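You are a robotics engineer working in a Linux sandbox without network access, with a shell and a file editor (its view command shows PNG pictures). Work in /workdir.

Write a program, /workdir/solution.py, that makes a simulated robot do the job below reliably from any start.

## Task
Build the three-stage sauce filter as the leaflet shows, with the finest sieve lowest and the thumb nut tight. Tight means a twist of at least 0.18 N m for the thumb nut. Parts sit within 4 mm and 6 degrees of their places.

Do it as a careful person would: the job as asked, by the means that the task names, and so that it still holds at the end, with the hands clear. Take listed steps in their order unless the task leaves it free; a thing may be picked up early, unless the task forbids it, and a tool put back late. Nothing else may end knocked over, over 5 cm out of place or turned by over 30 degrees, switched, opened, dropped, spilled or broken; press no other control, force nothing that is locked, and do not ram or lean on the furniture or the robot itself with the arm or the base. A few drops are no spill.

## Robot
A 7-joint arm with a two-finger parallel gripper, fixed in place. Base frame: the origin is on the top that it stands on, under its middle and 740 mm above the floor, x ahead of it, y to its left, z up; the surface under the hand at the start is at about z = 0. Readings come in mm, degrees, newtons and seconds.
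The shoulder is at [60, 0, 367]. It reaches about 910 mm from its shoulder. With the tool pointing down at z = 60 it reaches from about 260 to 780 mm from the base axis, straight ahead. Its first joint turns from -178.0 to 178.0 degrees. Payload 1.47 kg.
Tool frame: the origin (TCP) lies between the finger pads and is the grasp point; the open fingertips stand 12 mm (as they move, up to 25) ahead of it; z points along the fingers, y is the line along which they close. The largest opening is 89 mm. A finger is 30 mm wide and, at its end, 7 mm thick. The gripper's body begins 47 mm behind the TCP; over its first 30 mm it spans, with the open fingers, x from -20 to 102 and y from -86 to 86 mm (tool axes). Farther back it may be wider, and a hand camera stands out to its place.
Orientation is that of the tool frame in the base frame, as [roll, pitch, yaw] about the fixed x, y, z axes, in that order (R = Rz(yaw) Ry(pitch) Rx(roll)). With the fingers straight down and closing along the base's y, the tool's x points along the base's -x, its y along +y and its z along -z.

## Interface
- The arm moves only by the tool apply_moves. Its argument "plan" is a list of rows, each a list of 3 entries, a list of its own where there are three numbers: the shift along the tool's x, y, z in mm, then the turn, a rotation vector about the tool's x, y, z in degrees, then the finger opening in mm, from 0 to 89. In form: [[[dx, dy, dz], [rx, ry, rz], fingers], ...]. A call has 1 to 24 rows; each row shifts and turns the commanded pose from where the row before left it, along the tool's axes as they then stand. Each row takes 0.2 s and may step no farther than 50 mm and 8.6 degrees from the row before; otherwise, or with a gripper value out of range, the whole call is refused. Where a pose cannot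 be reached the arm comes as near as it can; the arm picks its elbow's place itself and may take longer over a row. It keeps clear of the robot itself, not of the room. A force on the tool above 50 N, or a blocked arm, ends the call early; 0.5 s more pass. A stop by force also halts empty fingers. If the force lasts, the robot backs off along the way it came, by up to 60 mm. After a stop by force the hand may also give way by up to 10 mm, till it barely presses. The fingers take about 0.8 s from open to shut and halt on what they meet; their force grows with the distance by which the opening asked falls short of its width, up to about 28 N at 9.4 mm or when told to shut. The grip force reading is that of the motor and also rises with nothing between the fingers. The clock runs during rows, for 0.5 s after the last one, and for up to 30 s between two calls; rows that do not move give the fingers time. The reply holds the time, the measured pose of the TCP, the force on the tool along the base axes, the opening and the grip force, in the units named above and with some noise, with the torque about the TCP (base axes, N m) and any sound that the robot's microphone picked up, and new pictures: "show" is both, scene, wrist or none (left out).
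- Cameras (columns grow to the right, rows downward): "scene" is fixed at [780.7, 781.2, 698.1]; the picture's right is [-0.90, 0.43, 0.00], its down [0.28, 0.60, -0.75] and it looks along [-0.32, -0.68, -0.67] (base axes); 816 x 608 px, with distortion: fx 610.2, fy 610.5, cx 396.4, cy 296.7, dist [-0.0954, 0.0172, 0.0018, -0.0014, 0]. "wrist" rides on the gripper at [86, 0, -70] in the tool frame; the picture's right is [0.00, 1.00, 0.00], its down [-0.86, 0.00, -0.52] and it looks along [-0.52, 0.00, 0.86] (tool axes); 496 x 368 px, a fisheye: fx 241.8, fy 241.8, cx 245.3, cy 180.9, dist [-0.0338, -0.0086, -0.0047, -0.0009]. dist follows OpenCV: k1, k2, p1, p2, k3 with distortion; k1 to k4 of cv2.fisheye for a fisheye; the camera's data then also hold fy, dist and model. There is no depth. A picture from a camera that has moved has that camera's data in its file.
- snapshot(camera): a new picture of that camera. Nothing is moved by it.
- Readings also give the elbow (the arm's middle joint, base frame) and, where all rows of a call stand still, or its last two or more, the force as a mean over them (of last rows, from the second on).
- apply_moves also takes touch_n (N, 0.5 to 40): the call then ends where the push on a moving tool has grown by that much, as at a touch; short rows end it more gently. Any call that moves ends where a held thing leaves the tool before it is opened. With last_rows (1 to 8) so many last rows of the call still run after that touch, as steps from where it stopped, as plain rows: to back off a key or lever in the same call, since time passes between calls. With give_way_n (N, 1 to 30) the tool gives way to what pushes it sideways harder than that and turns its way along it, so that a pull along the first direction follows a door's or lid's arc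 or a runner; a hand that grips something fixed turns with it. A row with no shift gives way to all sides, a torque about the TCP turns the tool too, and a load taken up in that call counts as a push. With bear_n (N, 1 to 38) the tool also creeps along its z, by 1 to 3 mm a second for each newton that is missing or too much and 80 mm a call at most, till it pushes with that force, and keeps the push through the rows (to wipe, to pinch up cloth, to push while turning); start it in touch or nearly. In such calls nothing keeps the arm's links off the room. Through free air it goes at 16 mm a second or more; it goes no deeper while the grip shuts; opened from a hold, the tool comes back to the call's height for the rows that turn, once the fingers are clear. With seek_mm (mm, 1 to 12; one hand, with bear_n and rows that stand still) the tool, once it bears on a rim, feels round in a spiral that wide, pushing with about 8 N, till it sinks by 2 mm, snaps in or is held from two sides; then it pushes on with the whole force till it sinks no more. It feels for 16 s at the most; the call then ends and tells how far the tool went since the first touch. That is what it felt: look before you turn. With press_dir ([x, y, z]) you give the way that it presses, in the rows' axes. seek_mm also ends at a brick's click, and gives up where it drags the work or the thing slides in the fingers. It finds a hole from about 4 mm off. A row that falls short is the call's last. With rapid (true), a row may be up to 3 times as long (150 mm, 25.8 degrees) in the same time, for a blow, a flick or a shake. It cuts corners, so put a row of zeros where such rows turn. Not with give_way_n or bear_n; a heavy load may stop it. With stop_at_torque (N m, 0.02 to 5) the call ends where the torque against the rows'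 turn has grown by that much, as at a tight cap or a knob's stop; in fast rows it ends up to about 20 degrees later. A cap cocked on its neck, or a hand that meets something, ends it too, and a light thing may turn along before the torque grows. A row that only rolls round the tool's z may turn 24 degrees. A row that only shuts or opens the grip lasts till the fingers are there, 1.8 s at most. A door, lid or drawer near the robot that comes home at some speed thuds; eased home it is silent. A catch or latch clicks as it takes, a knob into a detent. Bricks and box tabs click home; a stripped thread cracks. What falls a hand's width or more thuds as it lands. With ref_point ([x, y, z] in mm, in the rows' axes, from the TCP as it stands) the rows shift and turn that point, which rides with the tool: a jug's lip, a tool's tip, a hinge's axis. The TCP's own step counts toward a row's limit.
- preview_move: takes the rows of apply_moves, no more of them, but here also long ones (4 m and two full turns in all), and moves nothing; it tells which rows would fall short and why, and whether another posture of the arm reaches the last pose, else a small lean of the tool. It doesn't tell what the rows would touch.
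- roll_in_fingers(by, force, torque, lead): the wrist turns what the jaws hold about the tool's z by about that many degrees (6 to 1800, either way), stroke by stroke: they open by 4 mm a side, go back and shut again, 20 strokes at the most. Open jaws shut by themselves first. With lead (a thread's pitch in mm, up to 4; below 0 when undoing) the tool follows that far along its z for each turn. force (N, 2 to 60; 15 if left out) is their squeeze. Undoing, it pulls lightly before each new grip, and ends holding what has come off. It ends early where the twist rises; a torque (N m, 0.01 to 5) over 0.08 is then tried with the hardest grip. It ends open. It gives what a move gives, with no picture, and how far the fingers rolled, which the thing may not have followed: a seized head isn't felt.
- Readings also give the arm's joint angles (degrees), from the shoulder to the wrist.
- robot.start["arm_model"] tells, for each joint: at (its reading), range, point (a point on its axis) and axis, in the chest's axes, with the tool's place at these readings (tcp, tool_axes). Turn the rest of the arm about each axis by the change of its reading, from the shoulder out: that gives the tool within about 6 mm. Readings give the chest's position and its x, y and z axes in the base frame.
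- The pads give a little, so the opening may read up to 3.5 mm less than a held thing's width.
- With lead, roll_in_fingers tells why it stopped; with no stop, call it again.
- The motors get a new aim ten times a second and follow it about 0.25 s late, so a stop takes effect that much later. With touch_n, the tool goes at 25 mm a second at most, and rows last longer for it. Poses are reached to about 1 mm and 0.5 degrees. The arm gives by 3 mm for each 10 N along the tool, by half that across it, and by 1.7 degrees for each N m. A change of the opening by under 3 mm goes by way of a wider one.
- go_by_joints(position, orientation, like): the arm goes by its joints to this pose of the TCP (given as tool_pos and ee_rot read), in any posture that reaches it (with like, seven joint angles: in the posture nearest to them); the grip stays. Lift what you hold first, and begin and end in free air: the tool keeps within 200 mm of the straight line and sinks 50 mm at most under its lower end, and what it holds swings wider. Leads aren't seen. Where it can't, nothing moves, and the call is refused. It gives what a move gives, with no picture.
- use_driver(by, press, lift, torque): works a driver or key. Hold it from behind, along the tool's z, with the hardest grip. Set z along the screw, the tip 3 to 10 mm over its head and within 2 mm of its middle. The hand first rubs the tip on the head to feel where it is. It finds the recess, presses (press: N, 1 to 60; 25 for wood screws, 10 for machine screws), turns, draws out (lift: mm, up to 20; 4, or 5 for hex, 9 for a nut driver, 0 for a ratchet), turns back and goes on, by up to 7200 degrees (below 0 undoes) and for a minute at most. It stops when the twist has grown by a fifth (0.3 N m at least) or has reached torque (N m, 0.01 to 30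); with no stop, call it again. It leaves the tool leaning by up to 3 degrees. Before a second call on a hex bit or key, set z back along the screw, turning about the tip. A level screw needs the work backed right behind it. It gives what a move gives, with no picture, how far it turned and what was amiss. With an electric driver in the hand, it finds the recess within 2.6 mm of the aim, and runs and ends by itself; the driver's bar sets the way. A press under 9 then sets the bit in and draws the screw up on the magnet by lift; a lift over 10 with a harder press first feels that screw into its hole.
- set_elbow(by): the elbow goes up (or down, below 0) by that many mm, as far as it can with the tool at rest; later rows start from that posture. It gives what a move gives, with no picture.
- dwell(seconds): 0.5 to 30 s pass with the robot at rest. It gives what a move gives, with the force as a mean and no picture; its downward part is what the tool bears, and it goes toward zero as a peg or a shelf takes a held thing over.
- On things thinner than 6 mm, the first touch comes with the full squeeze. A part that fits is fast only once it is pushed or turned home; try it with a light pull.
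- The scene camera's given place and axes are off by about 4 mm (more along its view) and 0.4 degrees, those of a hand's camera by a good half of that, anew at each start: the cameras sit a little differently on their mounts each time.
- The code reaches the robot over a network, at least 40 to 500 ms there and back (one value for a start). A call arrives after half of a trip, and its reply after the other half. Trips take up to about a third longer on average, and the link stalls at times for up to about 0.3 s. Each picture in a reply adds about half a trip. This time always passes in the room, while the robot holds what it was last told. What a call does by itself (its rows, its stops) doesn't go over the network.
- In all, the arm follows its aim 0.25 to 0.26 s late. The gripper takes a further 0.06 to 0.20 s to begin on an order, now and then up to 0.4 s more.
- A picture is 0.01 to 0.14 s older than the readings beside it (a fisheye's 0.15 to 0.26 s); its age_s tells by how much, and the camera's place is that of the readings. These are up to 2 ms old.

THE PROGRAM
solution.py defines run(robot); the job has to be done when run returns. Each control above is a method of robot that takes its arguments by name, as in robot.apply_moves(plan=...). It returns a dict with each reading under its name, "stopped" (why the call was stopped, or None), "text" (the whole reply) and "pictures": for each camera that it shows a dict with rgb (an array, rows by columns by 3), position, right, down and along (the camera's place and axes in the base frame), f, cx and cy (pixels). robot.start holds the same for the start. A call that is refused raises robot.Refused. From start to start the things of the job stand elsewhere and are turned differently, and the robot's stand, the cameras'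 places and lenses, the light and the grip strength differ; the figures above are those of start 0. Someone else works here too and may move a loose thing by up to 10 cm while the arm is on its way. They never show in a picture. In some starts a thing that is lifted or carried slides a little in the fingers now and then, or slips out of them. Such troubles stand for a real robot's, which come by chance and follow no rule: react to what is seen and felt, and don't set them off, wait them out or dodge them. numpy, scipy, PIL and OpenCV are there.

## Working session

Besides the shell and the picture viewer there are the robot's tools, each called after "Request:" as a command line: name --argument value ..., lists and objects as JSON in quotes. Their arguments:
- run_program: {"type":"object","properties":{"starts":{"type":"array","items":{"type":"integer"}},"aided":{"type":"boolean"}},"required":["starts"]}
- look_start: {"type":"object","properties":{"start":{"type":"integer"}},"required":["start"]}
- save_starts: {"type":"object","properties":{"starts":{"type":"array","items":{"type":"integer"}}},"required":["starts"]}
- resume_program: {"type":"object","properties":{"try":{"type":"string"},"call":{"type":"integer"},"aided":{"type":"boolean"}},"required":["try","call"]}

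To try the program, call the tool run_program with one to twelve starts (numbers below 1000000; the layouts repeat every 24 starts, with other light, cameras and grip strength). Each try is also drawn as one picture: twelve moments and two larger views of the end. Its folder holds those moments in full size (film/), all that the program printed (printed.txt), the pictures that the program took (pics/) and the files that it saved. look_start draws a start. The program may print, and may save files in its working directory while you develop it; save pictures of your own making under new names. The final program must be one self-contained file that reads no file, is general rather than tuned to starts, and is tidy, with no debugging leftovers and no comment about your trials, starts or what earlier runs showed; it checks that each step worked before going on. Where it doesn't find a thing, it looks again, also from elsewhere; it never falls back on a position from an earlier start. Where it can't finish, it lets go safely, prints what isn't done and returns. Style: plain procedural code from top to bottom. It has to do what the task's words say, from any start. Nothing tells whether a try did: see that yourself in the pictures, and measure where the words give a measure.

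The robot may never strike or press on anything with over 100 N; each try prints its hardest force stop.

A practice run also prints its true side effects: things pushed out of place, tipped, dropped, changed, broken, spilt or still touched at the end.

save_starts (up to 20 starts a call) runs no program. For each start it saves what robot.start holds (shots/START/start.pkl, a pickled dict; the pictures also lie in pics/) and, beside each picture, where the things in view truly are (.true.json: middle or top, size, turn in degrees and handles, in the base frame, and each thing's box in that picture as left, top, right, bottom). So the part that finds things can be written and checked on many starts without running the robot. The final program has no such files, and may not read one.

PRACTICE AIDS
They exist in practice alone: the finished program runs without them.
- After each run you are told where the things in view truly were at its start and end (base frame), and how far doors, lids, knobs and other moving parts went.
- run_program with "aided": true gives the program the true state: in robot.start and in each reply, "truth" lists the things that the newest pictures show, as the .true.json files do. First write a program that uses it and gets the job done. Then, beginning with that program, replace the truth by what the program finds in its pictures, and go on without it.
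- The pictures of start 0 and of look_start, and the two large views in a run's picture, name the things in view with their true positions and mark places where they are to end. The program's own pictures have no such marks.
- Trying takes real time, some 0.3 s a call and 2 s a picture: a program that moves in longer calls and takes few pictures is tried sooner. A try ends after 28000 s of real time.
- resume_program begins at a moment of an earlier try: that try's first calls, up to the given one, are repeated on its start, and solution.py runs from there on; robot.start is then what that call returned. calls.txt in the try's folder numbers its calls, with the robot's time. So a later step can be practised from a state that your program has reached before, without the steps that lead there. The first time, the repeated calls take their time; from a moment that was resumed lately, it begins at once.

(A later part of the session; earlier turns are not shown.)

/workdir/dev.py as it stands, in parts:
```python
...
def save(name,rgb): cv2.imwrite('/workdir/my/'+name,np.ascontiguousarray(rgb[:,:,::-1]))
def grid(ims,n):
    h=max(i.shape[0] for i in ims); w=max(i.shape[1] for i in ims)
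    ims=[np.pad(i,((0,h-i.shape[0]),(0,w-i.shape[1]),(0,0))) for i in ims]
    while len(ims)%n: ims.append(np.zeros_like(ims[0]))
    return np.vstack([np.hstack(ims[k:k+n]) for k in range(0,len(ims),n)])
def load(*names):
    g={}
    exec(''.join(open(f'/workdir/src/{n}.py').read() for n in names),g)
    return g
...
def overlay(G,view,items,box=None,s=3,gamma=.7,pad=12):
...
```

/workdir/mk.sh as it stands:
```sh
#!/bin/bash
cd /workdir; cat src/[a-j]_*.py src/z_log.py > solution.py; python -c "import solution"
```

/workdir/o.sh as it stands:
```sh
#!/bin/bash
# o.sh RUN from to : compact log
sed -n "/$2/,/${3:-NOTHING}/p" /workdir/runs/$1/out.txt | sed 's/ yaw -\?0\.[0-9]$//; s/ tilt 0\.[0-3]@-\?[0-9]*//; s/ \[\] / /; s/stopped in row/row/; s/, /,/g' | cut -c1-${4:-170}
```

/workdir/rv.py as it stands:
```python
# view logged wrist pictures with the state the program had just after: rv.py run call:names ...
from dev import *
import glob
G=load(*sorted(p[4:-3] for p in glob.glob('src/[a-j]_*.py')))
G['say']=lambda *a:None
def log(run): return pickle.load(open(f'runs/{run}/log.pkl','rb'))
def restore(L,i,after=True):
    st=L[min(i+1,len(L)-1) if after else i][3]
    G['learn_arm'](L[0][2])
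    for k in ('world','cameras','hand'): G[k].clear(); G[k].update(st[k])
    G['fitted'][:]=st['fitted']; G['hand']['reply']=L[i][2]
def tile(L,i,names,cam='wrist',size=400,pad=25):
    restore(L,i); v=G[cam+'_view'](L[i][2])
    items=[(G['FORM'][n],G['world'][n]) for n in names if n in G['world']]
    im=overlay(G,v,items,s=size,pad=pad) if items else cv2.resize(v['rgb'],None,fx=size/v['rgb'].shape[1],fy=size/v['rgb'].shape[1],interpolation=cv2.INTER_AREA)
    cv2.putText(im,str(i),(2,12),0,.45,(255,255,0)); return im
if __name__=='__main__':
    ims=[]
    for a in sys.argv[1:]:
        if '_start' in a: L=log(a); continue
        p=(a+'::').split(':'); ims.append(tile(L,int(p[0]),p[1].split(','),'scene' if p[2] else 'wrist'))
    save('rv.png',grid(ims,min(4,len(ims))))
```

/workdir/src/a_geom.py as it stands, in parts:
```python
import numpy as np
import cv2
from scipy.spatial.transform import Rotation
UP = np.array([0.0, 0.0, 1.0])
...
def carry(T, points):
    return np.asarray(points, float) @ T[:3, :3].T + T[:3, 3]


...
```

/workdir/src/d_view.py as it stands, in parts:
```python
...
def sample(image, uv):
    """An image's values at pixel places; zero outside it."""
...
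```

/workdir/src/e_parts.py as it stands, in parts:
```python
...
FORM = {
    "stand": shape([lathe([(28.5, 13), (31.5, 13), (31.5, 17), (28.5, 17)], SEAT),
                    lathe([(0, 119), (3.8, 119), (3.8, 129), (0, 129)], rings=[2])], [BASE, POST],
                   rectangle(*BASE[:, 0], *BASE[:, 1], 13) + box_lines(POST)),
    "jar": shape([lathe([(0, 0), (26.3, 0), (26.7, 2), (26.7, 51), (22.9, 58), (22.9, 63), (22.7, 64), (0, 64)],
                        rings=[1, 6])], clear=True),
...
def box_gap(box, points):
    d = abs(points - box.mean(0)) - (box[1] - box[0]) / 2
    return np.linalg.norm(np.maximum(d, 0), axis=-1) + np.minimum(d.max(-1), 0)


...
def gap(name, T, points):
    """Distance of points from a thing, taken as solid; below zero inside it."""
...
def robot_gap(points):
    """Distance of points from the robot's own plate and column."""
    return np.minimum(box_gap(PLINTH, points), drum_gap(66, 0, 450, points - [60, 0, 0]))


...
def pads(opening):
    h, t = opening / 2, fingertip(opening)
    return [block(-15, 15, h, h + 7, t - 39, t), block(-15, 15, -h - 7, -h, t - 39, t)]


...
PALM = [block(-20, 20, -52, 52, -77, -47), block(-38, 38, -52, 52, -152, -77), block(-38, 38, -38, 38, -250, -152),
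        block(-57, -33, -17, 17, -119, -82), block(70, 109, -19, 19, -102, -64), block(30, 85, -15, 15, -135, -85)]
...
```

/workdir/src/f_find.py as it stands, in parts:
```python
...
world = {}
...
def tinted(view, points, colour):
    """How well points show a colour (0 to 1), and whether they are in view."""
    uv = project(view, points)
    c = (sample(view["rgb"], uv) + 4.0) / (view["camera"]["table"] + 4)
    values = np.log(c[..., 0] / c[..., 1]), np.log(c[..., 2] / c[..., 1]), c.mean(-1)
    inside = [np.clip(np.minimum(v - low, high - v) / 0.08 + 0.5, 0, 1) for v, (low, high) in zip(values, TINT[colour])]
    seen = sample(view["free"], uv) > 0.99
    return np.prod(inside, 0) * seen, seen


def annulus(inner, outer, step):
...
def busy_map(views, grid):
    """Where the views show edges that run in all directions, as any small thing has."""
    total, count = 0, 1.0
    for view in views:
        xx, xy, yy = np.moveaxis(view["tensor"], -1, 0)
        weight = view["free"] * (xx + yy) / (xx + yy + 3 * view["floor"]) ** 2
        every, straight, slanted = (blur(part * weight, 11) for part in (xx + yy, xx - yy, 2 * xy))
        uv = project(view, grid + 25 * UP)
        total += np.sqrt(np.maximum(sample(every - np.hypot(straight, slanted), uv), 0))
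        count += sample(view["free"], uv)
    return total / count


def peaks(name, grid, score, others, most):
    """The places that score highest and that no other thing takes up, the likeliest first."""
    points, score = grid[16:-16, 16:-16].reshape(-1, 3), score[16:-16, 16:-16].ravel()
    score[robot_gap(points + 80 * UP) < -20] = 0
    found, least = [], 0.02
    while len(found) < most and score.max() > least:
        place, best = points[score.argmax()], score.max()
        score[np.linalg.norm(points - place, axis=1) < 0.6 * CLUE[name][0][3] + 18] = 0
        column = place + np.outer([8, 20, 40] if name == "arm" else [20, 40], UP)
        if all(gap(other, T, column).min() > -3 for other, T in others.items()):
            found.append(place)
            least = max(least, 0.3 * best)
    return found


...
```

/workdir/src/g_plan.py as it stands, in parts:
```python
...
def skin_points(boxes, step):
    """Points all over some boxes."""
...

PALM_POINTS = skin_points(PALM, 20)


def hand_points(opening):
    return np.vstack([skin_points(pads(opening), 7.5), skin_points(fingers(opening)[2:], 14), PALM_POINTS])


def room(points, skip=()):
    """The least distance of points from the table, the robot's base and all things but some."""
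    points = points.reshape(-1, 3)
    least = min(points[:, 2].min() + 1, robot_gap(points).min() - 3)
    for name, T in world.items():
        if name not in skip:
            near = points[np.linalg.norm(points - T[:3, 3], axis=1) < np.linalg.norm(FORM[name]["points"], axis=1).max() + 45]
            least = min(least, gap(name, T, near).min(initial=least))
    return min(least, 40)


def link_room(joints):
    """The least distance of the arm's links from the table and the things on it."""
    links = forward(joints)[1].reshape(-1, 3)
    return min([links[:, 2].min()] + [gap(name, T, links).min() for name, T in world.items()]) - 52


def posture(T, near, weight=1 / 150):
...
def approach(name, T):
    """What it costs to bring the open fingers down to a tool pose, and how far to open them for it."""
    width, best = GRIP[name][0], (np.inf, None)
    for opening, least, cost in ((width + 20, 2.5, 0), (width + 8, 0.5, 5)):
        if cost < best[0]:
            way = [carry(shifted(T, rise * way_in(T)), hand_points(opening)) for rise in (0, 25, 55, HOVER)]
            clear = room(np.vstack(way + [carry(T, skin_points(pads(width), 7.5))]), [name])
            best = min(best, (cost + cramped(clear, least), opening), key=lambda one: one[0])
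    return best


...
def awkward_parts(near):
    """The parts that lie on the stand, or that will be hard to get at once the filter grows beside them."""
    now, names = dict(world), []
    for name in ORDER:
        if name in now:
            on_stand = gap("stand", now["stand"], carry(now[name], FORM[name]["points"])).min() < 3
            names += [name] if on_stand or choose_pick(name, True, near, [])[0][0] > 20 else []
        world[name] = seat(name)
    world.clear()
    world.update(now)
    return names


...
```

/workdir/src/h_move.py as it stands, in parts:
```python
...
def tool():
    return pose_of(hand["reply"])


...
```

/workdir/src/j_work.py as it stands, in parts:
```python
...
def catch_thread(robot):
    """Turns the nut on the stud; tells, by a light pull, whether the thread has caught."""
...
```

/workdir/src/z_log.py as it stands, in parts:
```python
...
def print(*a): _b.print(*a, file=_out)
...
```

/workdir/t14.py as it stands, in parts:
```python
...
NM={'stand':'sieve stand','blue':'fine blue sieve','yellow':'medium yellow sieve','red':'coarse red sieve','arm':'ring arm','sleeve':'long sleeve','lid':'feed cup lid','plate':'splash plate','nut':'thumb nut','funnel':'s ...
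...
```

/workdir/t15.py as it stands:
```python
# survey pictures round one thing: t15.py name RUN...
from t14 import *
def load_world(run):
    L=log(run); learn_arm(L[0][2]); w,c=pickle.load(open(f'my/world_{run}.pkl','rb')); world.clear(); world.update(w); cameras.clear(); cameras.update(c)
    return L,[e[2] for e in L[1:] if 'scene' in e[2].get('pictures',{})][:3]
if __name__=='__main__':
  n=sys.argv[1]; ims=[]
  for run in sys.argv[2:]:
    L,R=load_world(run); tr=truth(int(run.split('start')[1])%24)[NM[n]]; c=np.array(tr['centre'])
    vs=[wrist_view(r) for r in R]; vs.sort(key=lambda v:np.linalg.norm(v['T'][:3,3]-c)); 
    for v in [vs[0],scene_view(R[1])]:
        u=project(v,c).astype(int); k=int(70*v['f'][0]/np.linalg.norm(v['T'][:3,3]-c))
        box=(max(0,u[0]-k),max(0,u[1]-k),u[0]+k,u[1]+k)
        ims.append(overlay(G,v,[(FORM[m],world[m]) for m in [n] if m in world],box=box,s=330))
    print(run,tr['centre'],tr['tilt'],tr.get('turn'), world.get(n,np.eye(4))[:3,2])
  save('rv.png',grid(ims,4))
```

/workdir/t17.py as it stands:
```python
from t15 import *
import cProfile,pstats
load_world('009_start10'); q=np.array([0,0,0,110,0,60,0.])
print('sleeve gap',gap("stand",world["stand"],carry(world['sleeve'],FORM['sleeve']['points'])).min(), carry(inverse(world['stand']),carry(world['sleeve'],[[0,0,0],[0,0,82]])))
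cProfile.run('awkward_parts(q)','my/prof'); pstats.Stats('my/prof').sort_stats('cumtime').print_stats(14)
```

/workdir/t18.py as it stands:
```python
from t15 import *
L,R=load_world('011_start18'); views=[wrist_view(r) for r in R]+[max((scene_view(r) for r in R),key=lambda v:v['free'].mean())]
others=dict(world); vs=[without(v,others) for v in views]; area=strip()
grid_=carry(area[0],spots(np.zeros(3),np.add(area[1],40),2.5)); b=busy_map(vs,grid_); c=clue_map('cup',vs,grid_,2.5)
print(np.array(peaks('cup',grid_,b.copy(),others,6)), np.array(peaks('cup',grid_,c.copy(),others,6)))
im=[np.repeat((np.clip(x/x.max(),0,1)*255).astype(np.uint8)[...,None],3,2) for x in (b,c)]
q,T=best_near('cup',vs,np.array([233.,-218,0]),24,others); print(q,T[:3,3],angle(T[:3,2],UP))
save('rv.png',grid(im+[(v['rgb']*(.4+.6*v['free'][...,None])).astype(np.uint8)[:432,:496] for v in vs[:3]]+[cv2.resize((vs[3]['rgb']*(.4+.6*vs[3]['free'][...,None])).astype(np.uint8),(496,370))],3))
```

View /workdir/my/rv.png

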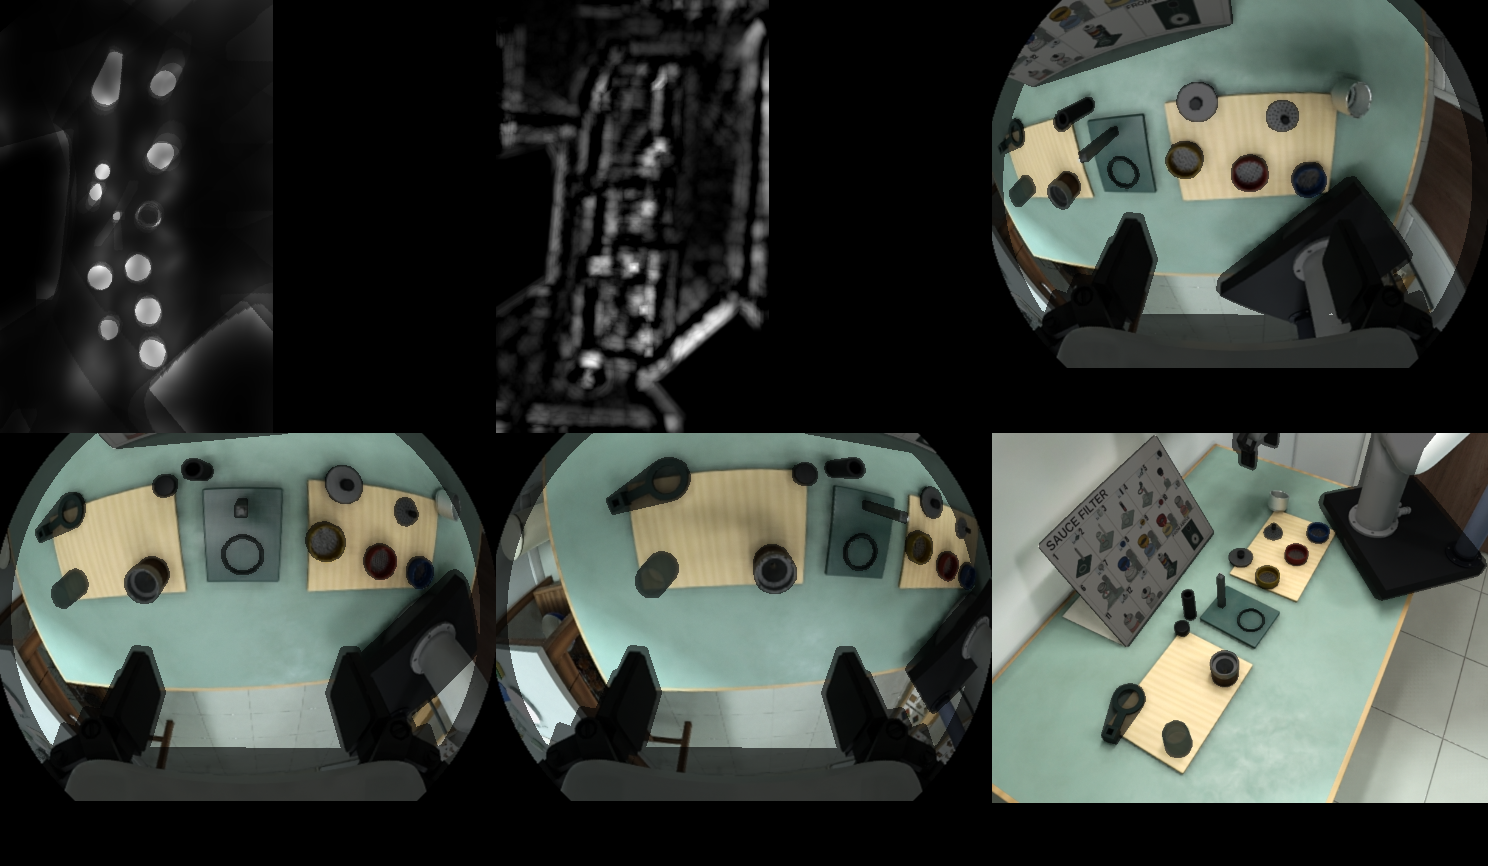

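```bash
cd /workdir; cat > ed.py <<'E'
def sub(path, old, new):
    path='/workdir/src/'+path+'.py'; s=open(path).read(); assert s.count(old)==1, (path, s.count(old), old[:60]); open(path,'w').write(s.replace(old,new))
def between(path, a, b, new):
    path='/workdir/src/'+path+'.py'; s=open(path).read(); i=s.index(a); j=s.index(b,i) if b else len(s); open(path,'w').write(s[:i]+new+s[j:])
E
python - <<'E'
from ed import *
sub('f_find','''        total += np.sqrt(np.maximum(sample(every - np.hypot(straight, slanted), uv), 0))
        count += sample(view["free"], uv)
''','''        seen = sample(view["free"], uv)
        total += seen * np.sqrt(np.maximum(sample(every - np.hypot(straight, slanted), uv), 0))
        count += seen
''')
sub('f_find','    score[robot_gap(points + 80 * UP) < -20] = 0\n','    score[robot_gap(points + 82 * UP) < -12] = 0\n')
sub('a_geom','import numpy as np\n','from functools import lru_cache\n\nimport numpy as np\n')
sub('g_plan','''def hand_points(opening):''','''@lru_cache(64)
def hand_points(opening):''')
sub('g_plan','''PALM_POINTS = skin_points(PALM, 20)
''','''PALM_POINTS = skin_points(PALM, 20)
SIZE = {name: np.linalg.norm(form["points"], axis=1).max() for name, form in FORM.items()}
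''')
between('g_plan','def room(','def link_room(','''def room(points, skip=()):
    """The least distance of points from the table, the robot's base and all things but some; 40 at the most."""
    points = points.reshape(-1, 3)
    low, high = points.min(0), points.max(0)
    least = min(40, low[2] + 1)
    if np.linalg.norm(np.clip([0, 40], low[:2], high[:2]) - [0, 40]) < 270:
        least = min(least, robot_gap(points).min() - 3)
    for name, T in world.items():
        reach = SIZE[name] + least + 5
        if least > 0 and name not in skip and np.linalg.norm(np.clip(T[:3, 3], low, high) - T[:3, 3]) < reach:
            offsets = points - T[:3, 3]
            near = points[np.einsum("ij,ij->i", offsets, offsets) < reach ** 2]
            least = min(least, gap(name, T, near).min(initial=least))
    return least


''')
sub('g_plan','''            clear = room(np.vstack(way + [carry(T, skin_points(pads(width), 7.5))]), [name])
''','''            clear = room(np.vstack(way + [carry(T, hand_points(width))]), [name])
''')
sub('g_plan','''FORM[name]["points"])).min() < 3''','''FORM[name]["points"])).min() < 8''')
sub('e_parts','''    d = abs(points - box.mean(0)) - (box[1] - box[0]) / 2
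    return np.linalg.norm(np.maximum(d, 0), axis=-1) + np.minimum(d.max(-1), 0)
''','''    x, y, z = (np.maximum(box[0, k] - points[..., k], points[..., k] - box[1, k]) for k in range(3))
    inside = np.minimum(np.maximum(np.maximum(x, y), z), 0)
    return np.sqrt(np.maximum(x, 0) ** 2 + np.maximum(y, 0) ** 2 + np.maximum(z, 0) ** 2) + inside
''')
E
./mk.sh; OMP_NUM_THREADS=1 python t17.py | grep -v "^$" | cut -c1-130 | sed -n '3p;9,20p'; python t18.py
```

```text
Mon Dec 21 22:19:45 2026    my/prof
        1    0.000    0.000   15.245   15.245 <string>:1(<module>)
        1    0.000    0.000   15.245   15.245 <string>:1080(awkward_parts)
       10    0.001    0.000   15.239    1.524 <string>:1066(choose_pick)
       12    0.088    0.007   15.106    1.259 <string>:1012(best_pick)
       43    0.015    0.000    6.095    0.142 <string>:991(best_place)
     3858    0.017    0.000    5.504    0.001 <string>:934(landing)
     7234    0.117    0.000    5.429    0.001 <string>:925(posture)
     7234    2.281    0.000    4.753    0.001 <string>:108(postures)
      731    0.039    0.000    4.435    0.006 <string>:976(place_cost)
    38336    0.534    0.000    4.416    0.000 <string>:528(gap)
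     1892    0.064    0.000    3.848    0.002 <string>:919(link_room)
     2529    0.828    0.000    3.603    0.001 <string>:903(room)
[[ 249.88 -199.45   -0.25]
 [ 435.26  -12.52   -0.25]
 [ 229.97 -229.92   -0.25]
 [ 539.61  107.57   -0.25]
 [ 212.98 -195.03   -0.25]
 [ 276.6  -173.02   -0.25]] [[ 246.86 -192.15   -0.25]
 [ 133.39   53.51   -0.25]
 [ 133.68  106.66   -0.25]
 [ 134.24   -8.58   -0.25]
 [ 450.09  168.96   -0.25]
 [ 201.98  -52.45   -0.25]]
0.40774627826262694 [ 237.84 -210.59    6.39] 21.261146993075062
```

```bash
cd /workdir
./mk.sh
```

```text
(no output)
```

Request:
run_program --starts '[43,35]' --aided true

```text
start 43: the program ran to its end; ended at 750 s after 217 calls; force stops 0; side effects: none; picture: runs/012_start43/film.png
truly, at the start (base frame, mm): sieve stand middle [463.0, 92.0, 65.0], turned -136.0 degrees; catch jar middle [643.0, 403.0, 42.0], turned -135.0 degrees; long sleeve middle [635.0, 197.0, 51.0], turned -134.0 degrees; ring arm middle [677.0, 298.0, 23.0], turned 135.0 degrees; steel funnel middle [732.0, 221.0, 26.0], turned -23.0 degrees; fine blue sieve middle [173.0, -81.0, 23.0], turned -140.0 degrees; medium yellow sieve middle [278.0, 57.0, 23.0], turned -80.0 degrees; coarse red sieve middle [285.0, -67.0, 23.0], turned 177.0 degrees; feed cup middle [234.0, -154.0, 32.0], turned -140.0 degrees; splash plate middle [282.0, -225.0, 16.0], turned 97.0 degrees; feed cup lid middle [376.0, -34.0, 24.0], turned -140.0 degrees; thumb nut middle [561.0, 134.0, 15.0], turned 56.0 degrees; funnel board middle [615.0, 297.0, 23.0], turned -135.0 degrees; filter leaflet middle [628.0, -95.0, 133.0], turned -131.0 degrees
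truly, at the end (base frame, mm): sieve stand middle [467.0, 89.0, 65.0], turned -141.0 degrees; catch jar middle [449.0, 112.0, 45.0], turned -171.0 degrees; long sleeve middle [500.0, 47.0, 54.0], turned -136.0 degrees; ring arm middle [468.0, 88.0, 108.0], turned -141.0 degrees; steel funnel middle [450.0, 113.0, 95.0], turned -103.0 degrees; fine blue sieve middle [451.0, 114.0, 126.0], turned -131.0 degrees; medium yellow sieve middle [451.0, 114.0, 144.0], turned -70.0 degrees; coarse red sieve middle [452.0, 114.0, 162.0], turned -159.0 degrees; feed cup middle [452.0, 115.0, 189.0], turned -101.0 degrees; splash plate middle [452.0, 116.0, 191.0], turned 121.0 degrees; feed cup lid middle [376.0, -34.0, 24.0], turned -140.0 degrees; thumb nut middle [500.0, 48.0, 132.0], turned 73.0 degrees; filter leaflet middle [628.0, -95.0, 133.0], turned -131.0 degrees; funnel board middle [615.0, 297.0, 23.0], turned -135.0 degrees; sieve board middle [279.0, -63.0, 5.0], turned -140.0 degrees
cpu 205.7 fitted 9 Not done: the plate could not be taken. Still to fit: plate, lid.

start 35: the program ran to its end; ended at 659 s after 213 calls; force stops 0; side effects: none; picture: runs/012_start35/film.png
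truly, at the start (base frame, mm): sieve stand middle [490.0, 225.0, 65.0], turned -135.0 degrees; catch jar middle [679.0, 509.0, 42.0], turned -135.0 degrees; long sleeve middle [524.0, 244.0, 26.0], turned 151.0 degrees; ring arm middle [712.0, 404.0, 23.0], turned 135.0 degrees; steel funnel middle [551.0, 382.0, 38.0], turned -135.0 degrees; fine blue sieve middle [223.0, 52.0, 23.0], turned -136.0 degrees; medium yellow sieve middle [257.0, 206.0, 13.0], turned -86.0 degrees; coarse red sieve middle [290.0, 117.0, 23.0], turned -136.0 degrees; feed cup middle [328.0, -22.0, 32.0], turned 7.0 degrees; splash plate middle [427.0, 46.0, 26.0], turned -174.0 degrees; feed cup lid middle [388.0, 150.0, 24.0], turned -77.0 degrees; thumb nut middle [631.0, 232.0, 12.0], turned 48.0 degrees
truly, at the end (base frame, mm): sieve stand middle [489.0, 220.0, 65.0], turned -138.0 degrees; catch jar middle [468.0, 243.0, 45.0], turned -153.0 degrees; long sleeve middle [524.0, 181.0, 54.0], turned -20.0 degrees; ring arm middle [490.0, 220.0, 108.0], turned -139.0 degrees; steel funnel middle [471.0, 244.0, 95.0], turned -138.0 degrees; fine blue sieve middle [472.0, 244.0, 126.0], turned -123.0 degrees; medium yellow sieve middle [473.0, 244.0, 144.0], turned -74.0 degrees; coarse red sieve middle [473.0, 244.0, 162.0], turned -124.0 degrees; feed cup middle [474.0, 245.0, 189.0], turned 34.0 degrees; feed cup lid middle [474.0, 245.0, 217.0], turned -96.0 degrees; thumb nut middle [524.0, 181.0, 132.0], turned -57.0 degrees; filter leaflet middle [659.0, 11.0, 133.0], turned -131.0 degrees; sieve board middle [328.0, 77.0, 5.0], turned -136.0 degrees; funnel board middle [650.0, 403.0, 23.0], turned -135.0 degrees
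cpu 85.6 fitted 11 The filter is built and the thumb nut is tight.
```

```bash
cd /workdir; ./o.sh 012_start43 "find jar" "plan sleeve" | cut -c1-130; echo ...; ./o.sh 012_start43 "plan nut" "plan funnel" | cut -c1-130; echo ...; ./o.sh 012_start43 "plan plate" | cut -c1-130 | head -50
```

```text
#11 t24 find jar 0.47 [643.6,403.9,11.3] tilt 0.4@-55
#11 t24 aside nut 14.85 [571.2,140.0,11.5] tilt 68.7@-156 yaw -155.9
#13 t58 track nut 0.41 [569.5,138.5,8.2] tilt 66.6@-156 yaw -155.5
#14 t61 close nut 0.45 [569.2,138.0,9.9] tilt 66.6@-155 yaw -154.9
#16 t65 shut nut 33.10 [9.0,0.0,35.0] tilt 139.9@-180 yaw -160.9
#20 t72 grip nut 0.54 [-0.3,-0.4,-0.3] tilt 1.3@-173
#22  ! row 11: touch [-0.1,-1.1,0.8]
#22 t76 put nut 0.00 [406.6,283.5,1.1] yaw -150.0
#24 t79 plan jar 0.65 [643.9,404.7,10.0]
#27 t84 track jar 0.40 [643.6,403.7,10.0]
#28 t86 close jar 0.47 [642.8,402.8,10.0]
#30 t91 shut jar 54.10 [-4.8,0.0,42.0] tilt 170.1@-0 yaw 45.5
#34 t97 grip jar 0.54 [0.8,0.8,0.8]
#34 t97 mate stand 0.39 [498.5,54.9,-0.2] yaw 133.9
#35 t99 grip jar 0.55 [0.0,0.1,0.4]
#35 t99 mate stand 0.41 [498.4,54.3,-0.2] yaw 133.6
#36  ! row 9: touch [-0.5,0.5,-0.1]
#36 t102 pushed jar 1.53 [0.1,-0.7,1.5] yaw -165.2
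#39 t106 level jar 0.40 [0.0,-0.6,0.0]
#39 t106 free jar 0.43 [-0.5,-2.0,-1.7] tilt 1.6@75
#39 t106 mate stand 0.39 [498.3,55.1,-0.2] yaw 133.9
#39 t106 plan sleeve 0.76 [635.1,197.6,10.0]
...
#69 t191 plan nut 1.14 [406.6,283.5,1.1] yaw -150.0
#71 t195 track nut 0.57 [406.6,282.8,-0.0] yaw -150.1
#72 t196 close nut 0.54 [404.4,282.7,-0.0] yaw -150.2
#74 t201 shut nut 33.50 [0.3,-0.0,29.9] tilt 180.0@72 yaw -45.1
#77 t205 grip nut 0.41 [-2.6,2.9,-1.9] tilt 1.1@-37
#77 t205 mate arm 0.43 [497.3,52.1,95.0] yaw 132.9
#78 t207 grip nut 0.36 [-0.3,0.2,-0.2]
#78 t207 mate arm 0.44 [497.4,52.1,95.0] yaw 132.6
#79  ! row 7: touch [0.8,-0.2,0.0]
#79 t209 pushed nut 6.40 [-0.5,0.3,6.4] yaw 44.5
#81 t216 pull nut -0.02 [0.4,-0.0,9.6] tilt 0.5@160 yaw -93.9
#85 t221 grip nut 0.41 [-0.4,0.4,0.2]
#85 t221 mate arm 0.54 [497.3,52.3,95.0] yaw 132.3
#86 t222 grip nut 0.40 [-0.2,-0.1,0.0]
#86 t222 mate arm 0.53 [497.4,52.2,95.0] yaw 132.3
#87  ! row 6: touch [-0.5,-0.2,0.5]
#87 t225 pushed nut 6.83 [0.3,1.0,6.8] yaw -45.0
#89 t232 pull nut 0.07 [-0.1,0.8,9.1] yaw 177.2
#93 t236 grip nut 0.48 [-0.4,0.5,0.1]
#93 t236 mate arm 0.53 [498.0,51.7,95.0] yaw 132.9
#94 t238 grip nut 0.37 [0.0,-0.0,0.0]
#94 t238 mate arm 0.53 [498.4,51.8,95.0] yaw 133.2
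#95  ! row 7: touch [-0.4,1.1,0.4]
#95 t240 pushed nut 7.12 [0.3,-0.4,7.1] yaw 134.2
#97  ! None [('out of reach,approached as far as the arm can','row 14 (row 14: joint 7 at its end (1 is at the shoulder); short by
#98 t263 pull nut 7.19 [-3.9,1.1,7.0] tilt 1.0@-165 yaw 51.5
#102 t328 rolled nut 880.00 [500.2,48.6,155.0] tilt 179.6@25 yaw 160.1
#103 t390 rolled nut 890.00 [499.8,48.4,153.0] tilt 179.5@-100 yaw 169.6
#104  ! the twist at the wrist rose to the torque asked for [-0.8,-0.5,-0.2]
#104 t425 rolled nut 311.00 [500.3,47.5,151.8] tilt 179.3@-159 yaw -114.0
#106 t428 level nut 0.40 [-4.1,1.3,-0.0]
#106 t428 free nut 0.46 [-3.9,0.5,-2.4] tilt 2.6@-62
#106 t428 mate arm 0.59 [500.8,47.9,95.0] yaw 128.9
#106 t428 plan funnel 1.31 [732.3,221.4,-0.0]
...
#177 t569 plan plate 0.92 [282.8,-224.9,0.0]
#180 t574 track plate 0.69 [281.9,-224.5,0.0]
#181 t576 close plate 0.64 [281.8,-224.9,0.0]
#183 t581 shut plate 12.60 [0.6,0.0,37.8] tilt 179.8@-153 yaw -45.1
#187 t586 grip plate 0.52 [0.1,-0.2,-0.1] tilt 0.5@-60
#187 t586 mate cup 0.56 [451.9,114.5,167.6] yaw 130.1
#188 t588 grip plate 0.54 [0.0,0.1,0.0]
#188 t588 mate cup 0.51 [451.9,114.4,167.6] yaw 130.3
#189  ! row 17: touch [0.1,-0.1,0.5]
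#189 t593 pushed plate -0.13 [0.3,-0.5,-0.1] tilt 0.4@180 yaw -105.3
#192 t597 level plate 0.16 [1.9,1.1,0.0]
#192 t597 free plate 0.23 [2.2,1.0,1.4] tilt 3.1@-85
#195 t601 level plate 0.18 [2.6,0.0,-0.0]
#195 t601 free plate 0.34 [1.1,-0.7,6.3] tilt 3.0@-110
#196 t602 track plate 0.33 [450.1,112.8,175.3] tilt 8.4@60 yaw 130.1
#196 t602    search plate 0.17 [461.0,155.1,6.5] tilt 7.3@65
#196 t602 plan plate inf 
#198 t621 track plate 0.37 [452.4,115.9,175.7] tilt 2.2@75 yaw 130.1
#198 t621    search plate 0.11 [536.9,70.0,8.4] tilt 21.9@-108
#198 t621 plan plate inf 
#201 t639 track plate 0.36 [451.8,115.8,175.8] tilt 2.2@84 yaw 130.1
#201 t639    search plate 0.11 [536.1,64.9,2.9] tilt 10.5@-94 yaw 1.4
#201 t639 plan plate inf 
#203 t656 track plate 0.26 [450.6,114.0,175.9] tilt 6.0@72 yaw 130.1
#203 t656    search plate 0.19 [462.4,154.4,7.5] tilt 18.3@-97
#203 t656 plan plate inf 
#206 t675 track plate 0.39 [452.4,116.2,175.7] tilt 1.8@82 yaw 130.0
#206 t675    search plate 0.09 [538.9,65.4,8.8] tilt 17.2@-139
#206 t675 plan plate inf 
#209 t694 track plate 0.36 [451.6,116.0,175.4] tilt 1.2@87 yaw 130.0
#209 t694    search plate 0.12 [537.2,77.0,11.3] tilt 5.5@-108
#209 t694 plan plate inf 
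#211 t711 track plate 0.28 [451.5,112.9,174.9] tilt 8.0@87 yaw 130.2
#211 t711    search plate 0.19 [460.7,155.3,3.7] tilt 3.7@-15
#211 t711 plan plate inf 
#214 t730 track plate 0.32 [453.0,115.0,175.5] tilt 4.6@101 yaw 130.1
#214 t730    search plate 0.11 [404.8,107.9,5.1] tilt 9.5@-42 yaw 1.0
#214 t730 plan plate inf 
#216 t747 track plate 0.36 [451.8,116.2,175.6] tilt 1.8@94 yaw 130.1
#216 t747    search plate 0.13 [535.6,65.0,4.0] tilt 20.2@-117
Not done: the plate could not be taken. Still to fit: plate,lid.
```

View /workdir/runs/012_start35/film.png

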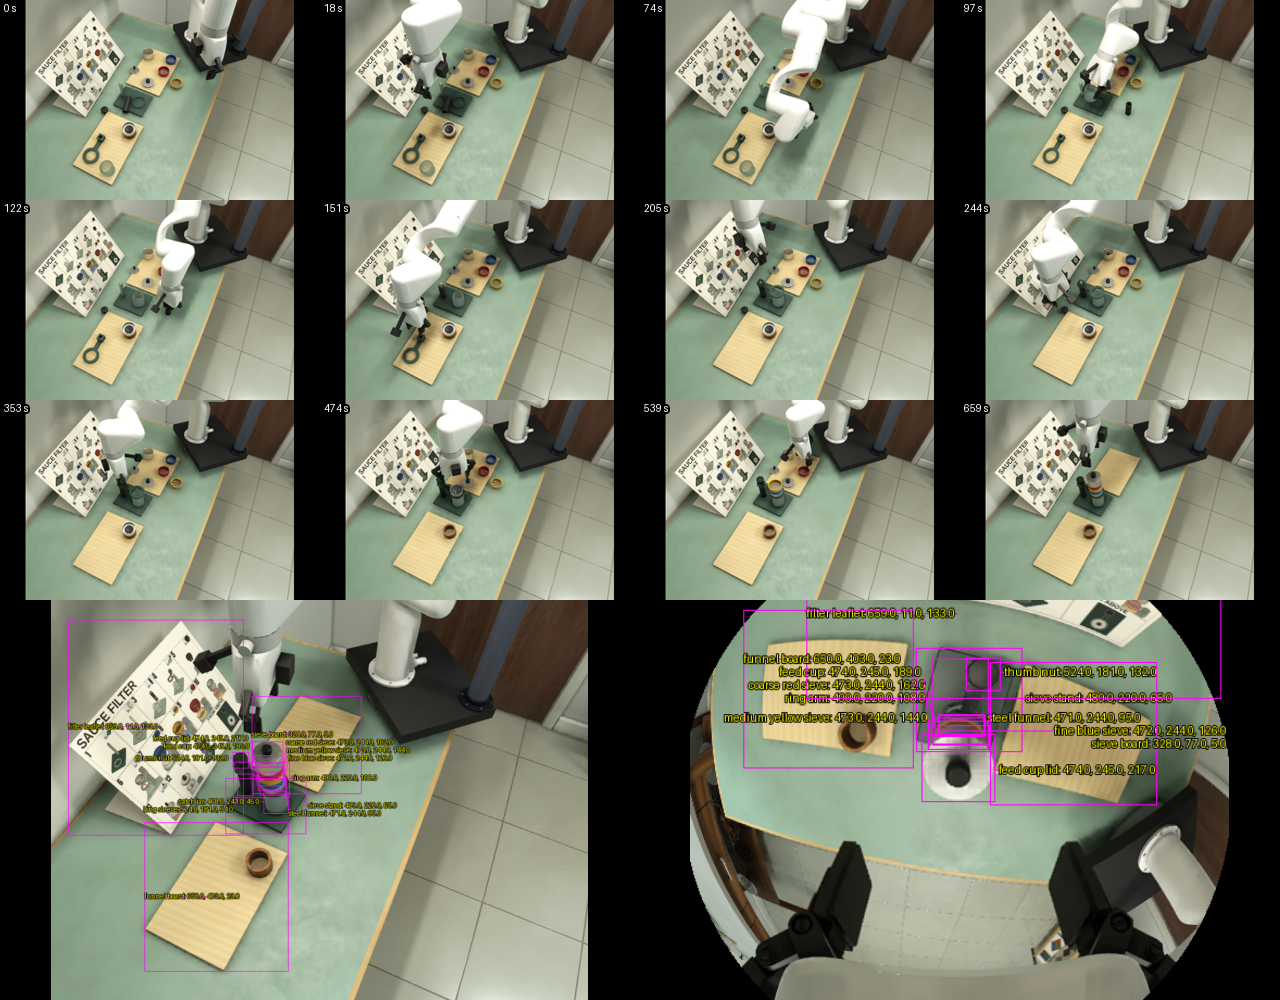

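```bash
cd /workdir; for r in 012_start43 012_start35; do ./o.sh $r "shut funnel" | grep "mate\|pushed\|level\|sought" | awk '{$1="";$2="";print}' | sed 's/ yaw.*//; s/ tilt.*//' | paste -sd'|' | sed 's/| mate/|m/g; s/| pushed/|P/g; s/| level \([a-z]*\)\([^|]*\)|/|L\2\n/g' | head -8; done; ./o.sh 012_start35 "find jar" "plan jar"; ./o.sh 012_start35 "plan sleeve" "plan funnel" | grep -v "grip\|track\|close\|free"| cut -c1-120; python rv.py 012_start43 192:plate 195:plate 012_start35 $(grep "level plate" runs/012_start35/out.txt | head -1 | sed 's/#\([0-9]*\).*/\1/'):plate 012_start43 78:nut,arm
```

```text
  mate arm 0.43 [500.9,47.8,95.0]|  mate arm 0.43 [500.6,47.7,95.0]|  pushed funnel 0.87 [0.0,-0.7,0.9]|  level funnel 0.52 [-0.1,-0.6,-0.0]|  mate arm 0.38 [500.6,47.7,95.0]|  mate funnel 0.57 [448.9,113.5,69.0]|  mate funnel 0.44 [448.8,113.2,69.0]|  pushed blue 0.34 [0.1,-0.8,0.3]|  level blue 0.45 [0.2,-1.4,-0.0]|  mate blue 0.49 [450.2,113.8,114.0]|  mate blue 0.48 [449.9,113.8,114.0]|  pushed yellow 0.43 [-0.4,0.3,0.4]|  level yellow 0.57 [-0.2,0.0,0.0]|  mate yellow 0.50 [450.2,113.5,132.0]|  mate yellow 0.48 [450.1,113.2,132.0]|  pushed red -0.20 [-0.7,-0.0,-0.2]|  level red 0.53 [-0.5,-0.6,-0.0]|  mate red 0.51 [450.9,113.7,150.0]|  mate red 0.42 [450.6,113.4,150.0]|  pushed cup -0.75 [0.3,-0.3,-0.8]|  level cup 0.68 [0.0,-1.4,-0.0]|  mate cup 0.56 [451.9,114.5,167.6]|  mate cup 0.51 [451.9,114.4,167.6]|  pushed plate -0.13 [0.3,-0.5,-0.1]|  level plate 0.16 [1.9,1.1,0.0]|  level plate 0.18 [2.6,0.0,-0.0]
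  mate arm 0.53 [524.7,181.6,95.0]|  mate arm 0.60 [524.6,181.4,95.0]|  pushed funnel -0.66 [0.2,-0.4,-0.7]|  level funnel 0.66 [-0.2,-0.5,0.0]|  mate arm 0.39 [524.6,181.7,95.0]|  mate funnel 0.42 [469.5,243.4,69.0]|  mate funnel 0.37 [469.4,243.4,69.0]|  pushed blue -0.15 [-0.1,-0.5,-0.2]|  level blue 0.52 [0.1,-1.1,0.0]|  mate blue 0.46 [470.8,244.4,114.0]|  mate blue 0.44 [470.6,244.2,114.0]|  pushed yellow -0.14 [-1.0,-0.8,-0.1]|  level yellow 0.51 [-1.5,-1.1,0.0]|  mate yellow 0.48 [472.2,243.8,132.0]|  mate yellow 0.45 [472.1,243.7,132.0]|  pushed red -0.05 [-0.5,-0.0,-0.1]|  level red 0.54 [0.3,-0.6,0.0]|  mate red 0.50 [472.5,244.3,150.0]|  mate red 0.49 [472.5,244.2,150.0]|  pushed cup -0.40 [-0.8,-1.2,-0.4]|  level cup 0.53 [-0.2,-1.5,-0.0]|  mate cup 0.43 [473.4,245.0,167.6]|  mate cup 0.45 [473.6,244.8,167.6]|  pushed plate 0.51 [-0.1,0.3,0.5]|  level plate 0.34 [0.4,0.7,-0.0]|  mate cup 0.44 [473.6,245.2,167.6]|  mate cup 0.49 [473.6,245.4,167.6]|  pushed lid -1.24 [-0.1,-0.2,-1.2]|  level lid 0.65 [0.1,-0.2,-0.0]
#8 t18 find jar 0.58 [678.9,510.6,11.6] tilt 0.4@-70
#8 t18 aside sleeve 18.26 [504.9,209.7,26.4] tilt 91.1@62 yaw -118.3
#10 t53 track sleeve 0.65 [504.6,208.4,25.5] tilt 88.4@61 yaw 61.2
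#11 t55 close sleeve 0.70 [504.1,208.1,26.7] tilt 91.9@61 yaw -118.5
#13 t60 shut sleeve 26.80 [39.5,-0.2,57.9] tilt 130.2@180 yaw 179.7
#17 t69 grip sleeve 0.77 [0.6,0.0,0.6]
#19  ! row 11: touch [-0.1,-0.1,0.4]
#19 t74 put sleeve 0.00 [354.5,341.6,1.0] yaw -135.0
#21 t77 plan jar 2.40 [679.3,511.6,10.0]
#36 t109 plan sleeve 0.72 [354.5,341.6,1.0] yaw -135.0
#41 t122 shut sleeve 26.00 [0.2,-0.0,76.8] tilt 179.9@180 yaw 165.0
#44 t129 mate stand 0.48 [527.6,187.8,-0.3] yaw 135.0
#45 t130 mate stand 0.51 [527.4,188.1,-0.3] yaw 135.1
#47  ! row 20: touch [-0.6,-0.8,0.8]
#47 t141 pushed sleeve 0.41 [-0.1,0.9,0.4] yaw 45.1
#50 t146 level sleeve 0.39 [0.5,1.1,0.0]
#50 t146 mate stand 0.43 [526.4,188.3,-0.3] yaw 134.8
#50 t146 plan arm 1.56 [675.7,368.6,10.0] yaw 45.3
#56 t159 shut arm 25.80 [-2.4,0.0,35.9] tilt 169.9@-1
#59 t166 mate stand 0.47 [525.2,187.8,-0.3] yaw 135.6
#60 t168 mate stand 0.41 [524.9,187.8,-0.3] yaw 135.4
#61  ! row 10: touch [1.2,-2.4,-0.5]
#61 t171 pushed arm 24.38 [-0.5,-0.1,24.4]
#62 t192 sought arm 1.79 [-1.8,2.2,1.8] tilt 1.4@81 yaw -1.1
#65 t197 level arm 0.30 [-3.3,3.2,0.0] yaw -3.0
#69 t204 level arm 0.32 [-3.3,2.8,0.0] yaw -2.8
#70 t205 plan arm 2.79 [526.0,183.3,101.5] tilt 3.3@177 yaw 132.8
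#75 t218 shut arm 25.80 [0.8,-0.1,34.2] tilt 179.6@96
#78 t222 mate stand 0.39 [523.8,181.6,-0.3] yaw 133.2
#79 t224 mate stand 0.37 [521.7,182.7,-0.3] yaw 133.5
#80  ! row 10: touch [0.6,0.0,-0.1]
#80 t228 pushed arm 25.50 [0.0,-0.7,25.5]
#81  ! row 2: it sank and bears again,or is held from two sides [0.4,0.7,1.5]
#81 t234 sought arm 0.12 [-2.3,-1.2,0.1] tilt 1.0@-143 yaw -1.4
#84 t239 level arm 0.43 [-2.2,-1.2,-0.0] yaw -1.1
#84 t239 mate stand 0.48 [522.9,182.4,-0.3] yaw 132.5
#84 t239 plan nut 5.43 [631.2,233.5,0.0]
#90 t251 shut nut 33.40 [0.6,-0.0,30.8] tilt 179.8@90 yaw 120.0
#94 t257 mate arm 0.45 [524.2,181.8,95.0] yaw 132.2
#95 t259 mate arm 0.48 [524.3,181.8,95.0] yaw 132.2
#96  ! row 7: touch [0.4,-1.1,1.0]
#96 t262 pushed nut 7.83 [0.2,-0.1,7.8] yaw -119.4
#98 t269 pull nut 0.08 [0.5,0.5,10.6] yaw 102.2
#102 t274 mate arm 0.59 [523.6,181.6,95.0] yaw 131.6
#103 t276 mate arm 0.60 [523.5,181.6,95.0] yaw 131.6
#104  ! row 7: touch [-0.9,0.1,0.2]
#104 t279 pushed nut 7.30 [-0.5,0.1,7.3] tilt 0.4@11 yaw 150.9
#106 t286 pull nut 3.41 [0.3,-1.1,6.9] tilt 0.5@162 yaw 12.5
#110 t352 rolled nut 980.00 [524.2,181.6,155.8] tilt 179.6@-86 yaw -176.1
#111 t416 rolled nut 900.00 [525.0,181.2,153.0] tilt 179.9@-131 yaw -176.4
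#112  ! the twist at the wrist rose to the torque asked for [0.2,-0.7,0.2]
#112 t441 rolled nut 134.00 [524.3,181.5,152.5] tilt 179.5@-131 yaw -108.8
#114 t444 level nut 0.42 [-1.1,-0.8,-0.0]
#114 t444 mate arm 0.65 [525.1,181.1,95.0] yaw 131.4
#114 t444 plan funnel 2.72 [551.9,383.7,12.0]
```

View /workdir/my/rv.png

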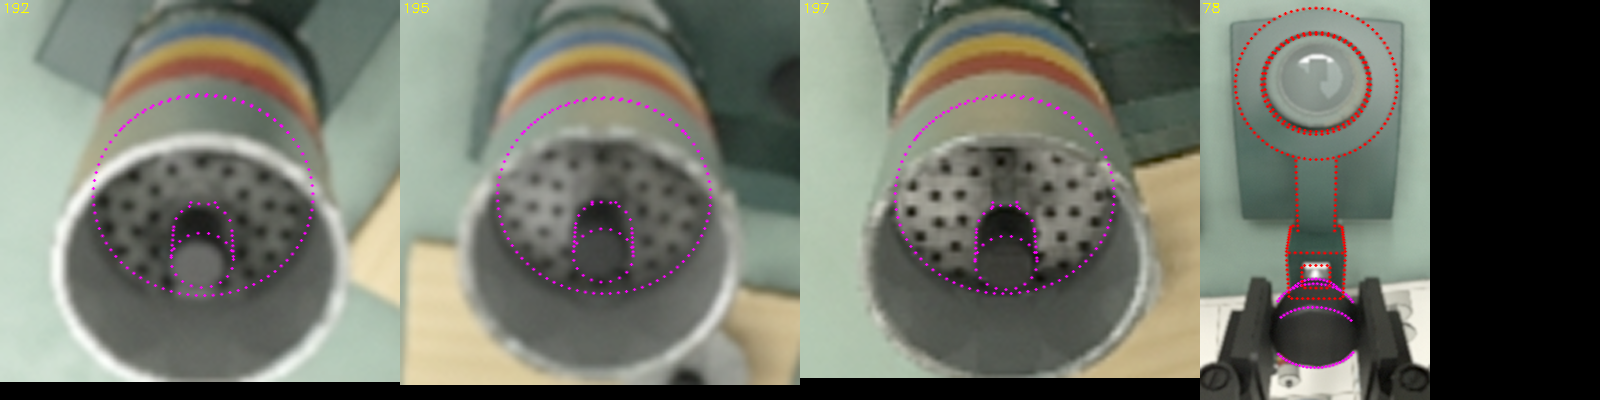

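```bash
cd /workdir; cat > t19.py <<'E'
# estimate vs truth at calls: t19.py RUN names calls...
from t14 import *
L=log(sys.argv[1])
for i in map(int,sys.argv[3:]):
    restore(L,i); tr={t['name']:t for t in L[i][2].get('truth',[])}; out=[]
    for n in sys.argv[2].split(','):
        if NM[n] in tr:
            p=FORM[n]['points']; c=carry(world[n],(p.max(0)+p.min(0)*[1,1,0])/2); t=tr[NM[n]]
            out.append(f"{n} est {np.round(c,1)} true {t['centre']} tilt {t.get('tilt')}")
    print(i,tool()[:3,3],' | '.join(out))
E
python t19.py 012_start43 nut,sleeve 72 77 78 86 94; python t19.py 012_start35 nut,sleeve 95 103; python t19.py 012_start35 arm 59 60 65 69; python - <<'E'
import pickle
for r,ii in (('43',(79,80,81,87,88,89,95,96,97,98)),('35',(61,62,96,97,98,104,105,106))):
    L=pickle.load(open(f'/workdir/runs/012_start{r}/log.pkl','rb'))
    for i in ii: x=L[i][2]; print(r,i,x['tool_pos'],x['contact_force'],x.get('mean force'),x['moment'],x['opening'],x.get('the tool went since the first touch'))
E
```

```text
72 [405.9 282.7  69.9] nut est [404.6 282.8  11.3] true [407.0, 283.0, 12.0] tilt 0 | sleeve est [498.9  49.   54. ] true [498.0, 52.0, 54.0] tilt 0
77 [496.8  52.4 183.4] nut est [498.8  49.8 162.9] true [498.0, 51.0, 165.0] tilt 0 | sleeve est [499.7  48.5  54. ] true [498.0, 52.0, 54.0] tilt 0
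78 [495.4  54.5 169.3] nut est [497.6  51.8 148.6] true [496.0, 54.0, 151.0] tilt 1 | sleeve est [499.8  48.4  54. ] true [498.0, 52.0, 54.0] tilt 0
86 [500.   55.2 168.7] nut est [497.2  52.6 148.2] true [499.0, 54.0, 150.0] tilt 6 | sleeve est [499.7  48.5  54. ] true [498.0, 52.0, 54.0] tilt 0
94 [494.7  49.  169.1] nut est [498.   51.9 148.7] true [497.0, 51.0, 150.0] tilt 6 | sleeve est [500.8  48.1  54. ] true [498.0, 52.0, 54.0] tilt 0
95 [524.6 181.  167.7] nut est [524.6 181.3 148. ] true [524.0, 182.0, 149.0] tilt 2 | sleeve est [523.  181.7  54. ] true [525.0, 182.0, 54.0] tilt 180
103 [523.4 181.5 167.7] nut est [523.5 181.4 148.4] true [524.0, 182.0, 149.0] tilt 4 | sleeve est [522.2 181.5  54. ] true [524.0, 182.0, 54.0] tilt 180
59 [529.5 185.1 189.8] arm est [489.7 225.6 167.4] true [489.0, 226.0, 167.0] tilt 0
60 [528.9 184.5 172.1] arm est [488.5 224.5 150. ] true [488.0, 224.0, 150.0] tilt 1
65 [521.4 173.2 194.1] arm est [488.1 221.9 109.5] true [489.0, 221.0, 114.0] tilt 3
69 [525.1 187.7 300.6] arm est [487.9 224.3 107.9] true [489.0, 221.0, 114.0] tilt 3
43 79 [495.6, 54.2, 159.5] [0.8, -0.2, 0.0] None [0.03, 0.01, 0.03] 33.5 None
43 80 [499.2, 51.9, 159.7] [-0.8, 2.8, 1.7] None [0.05, -0.04, -0.02] 33.5 None
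43 81 [500.5, 51.6, 162.7] [0.6, 0.0, -0.7] [-0.17, 0.18, 0.02] [0.01, 0.02, -0.02] 33.5 None
43 87 [499.4, 54.2, 159.7] [-0.5, -0.2, 0.5] None [-0.01, 0.03, 0.01] 33.5 None
43 88 [496.7, 49.4, 159.8] [0.4, 2.9, 3.2] None [0.06, -0.02, 0.0] 33.5 None
43 89 [496.4, 47.8, 162.0] [-0.3, -0.1, 0.0] [0.1, 0.01, -0.07] [0.01, -0.04, -0.02] 33.5 None
43 95 [495.2, 49.6, 159.9] [-0.4, 1.1, 0.4] None [-0.02, 0.02, 0.0] 33.5 None
43 96 [495.4, 45.5, 159.4] [-4.0, -2.0, 8.4] [0.11, -0.29, 4.55] [-0.15, -0.13, 0.02] 33.5 [0.4, -4.0, -0.7]
43 97 [497.5, 50.2, 158.9] [-1.7, -4.2, 0.0] None [0.01, 0.04, 0.03] 33.5 None
43 98 [497.6, 50.8, 159.8] [0.3, -2.9, -8.5] [1.07, -2.76, -7.19] [-0.05, -0.05, 0.03] 33.5 None
35 61 [528.5, 183.9, 154.5] [1.2, -2.4, -0.5] None [-0.04, -0.05, 0.0] 25.8 None
35 62 [527.2, 180.8, 131.9] [6.1, 9.3, 6.5] [1.65, 0.42, 6.01] [0.21, -0.06, 0.0] 25.8 [-2.4, -3.4, 0.8]
35 96 [524.0, 181.8, 159.9] [0.4, -1.1, 1.0] None [-0.02, 0.04, 0.05] 33.9 None
35 97 [524.0, 182.3, 159.8] [-1.1, -0.5, 4.1] None [-0.01, -0.05, 0.01] 33.9 None
35 98 [523.8, 182.0, 162.7] [0.6, -0.2, -0.3] [-0.06, 0.02, -0.08] [0.01, 0.01, -0.02] 33.9 None
35 104 [523.5, 181.4, 158.9] [-0.9, 0.1, 0.2] None [-0.03, 0.01, 0.04] 33.9 None
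35 105 [524.6, 182.7, 158.5] [0.5, 2.2, 3.1] None [-0.03, 0.02, 0.05] 33.9 None
35 106 [524.4, 182.3, 158.5] [2.4, 3.6, -3.7] [2.84, 3.26, -3.41] [0.05, -0.04, 0.01] 33.9 None
```

```bash
cd /workdir; cat > rv2.py <<'E'
# like rv.py, but raw crop beside the overlay
from rv import *
ims=[]
for a in sys.argv[1:]:
    if '_start' in a: L=log(a); continue
    p=(a+'::').split(':'); i=int(p[0]); restore(L,i); v=G['scene_view' if p[2] else 'wrist_view'](L[i][2])
    items=[(G['FORM'][n],G['world'][n]) for n in p[1].split(',')]
    uv=np.vstack([G['edges_in'](dict(v,free=v['free']*0+1),f,T)[1] for f,T in items]); c=(uv.min(0)+uv.max(0))/2; k=np.ptp(uv,axis=0).max()/2+10
    box=tuple(np.maximum(np.r_[c-k,c+k],0).astype(int))
    ims.append(np.vstack([overlay(G,v,[],box=box,s=260,gamma=.5),overlay(G,v,items,box=box,s=260,gamma=.5)]))
save('rv.png',grid(ims,min(6,len(ims))))
E
python rv2.py 012_start43 71:nut 72:nut 77:nut 106:nut 012_start35 $(grep "close nut" runs/012_start35/out.txt | head -1 | sed 's/#\([0-9]*\).*/\1/'):nut 95:nut
```

```text
(no output)
```

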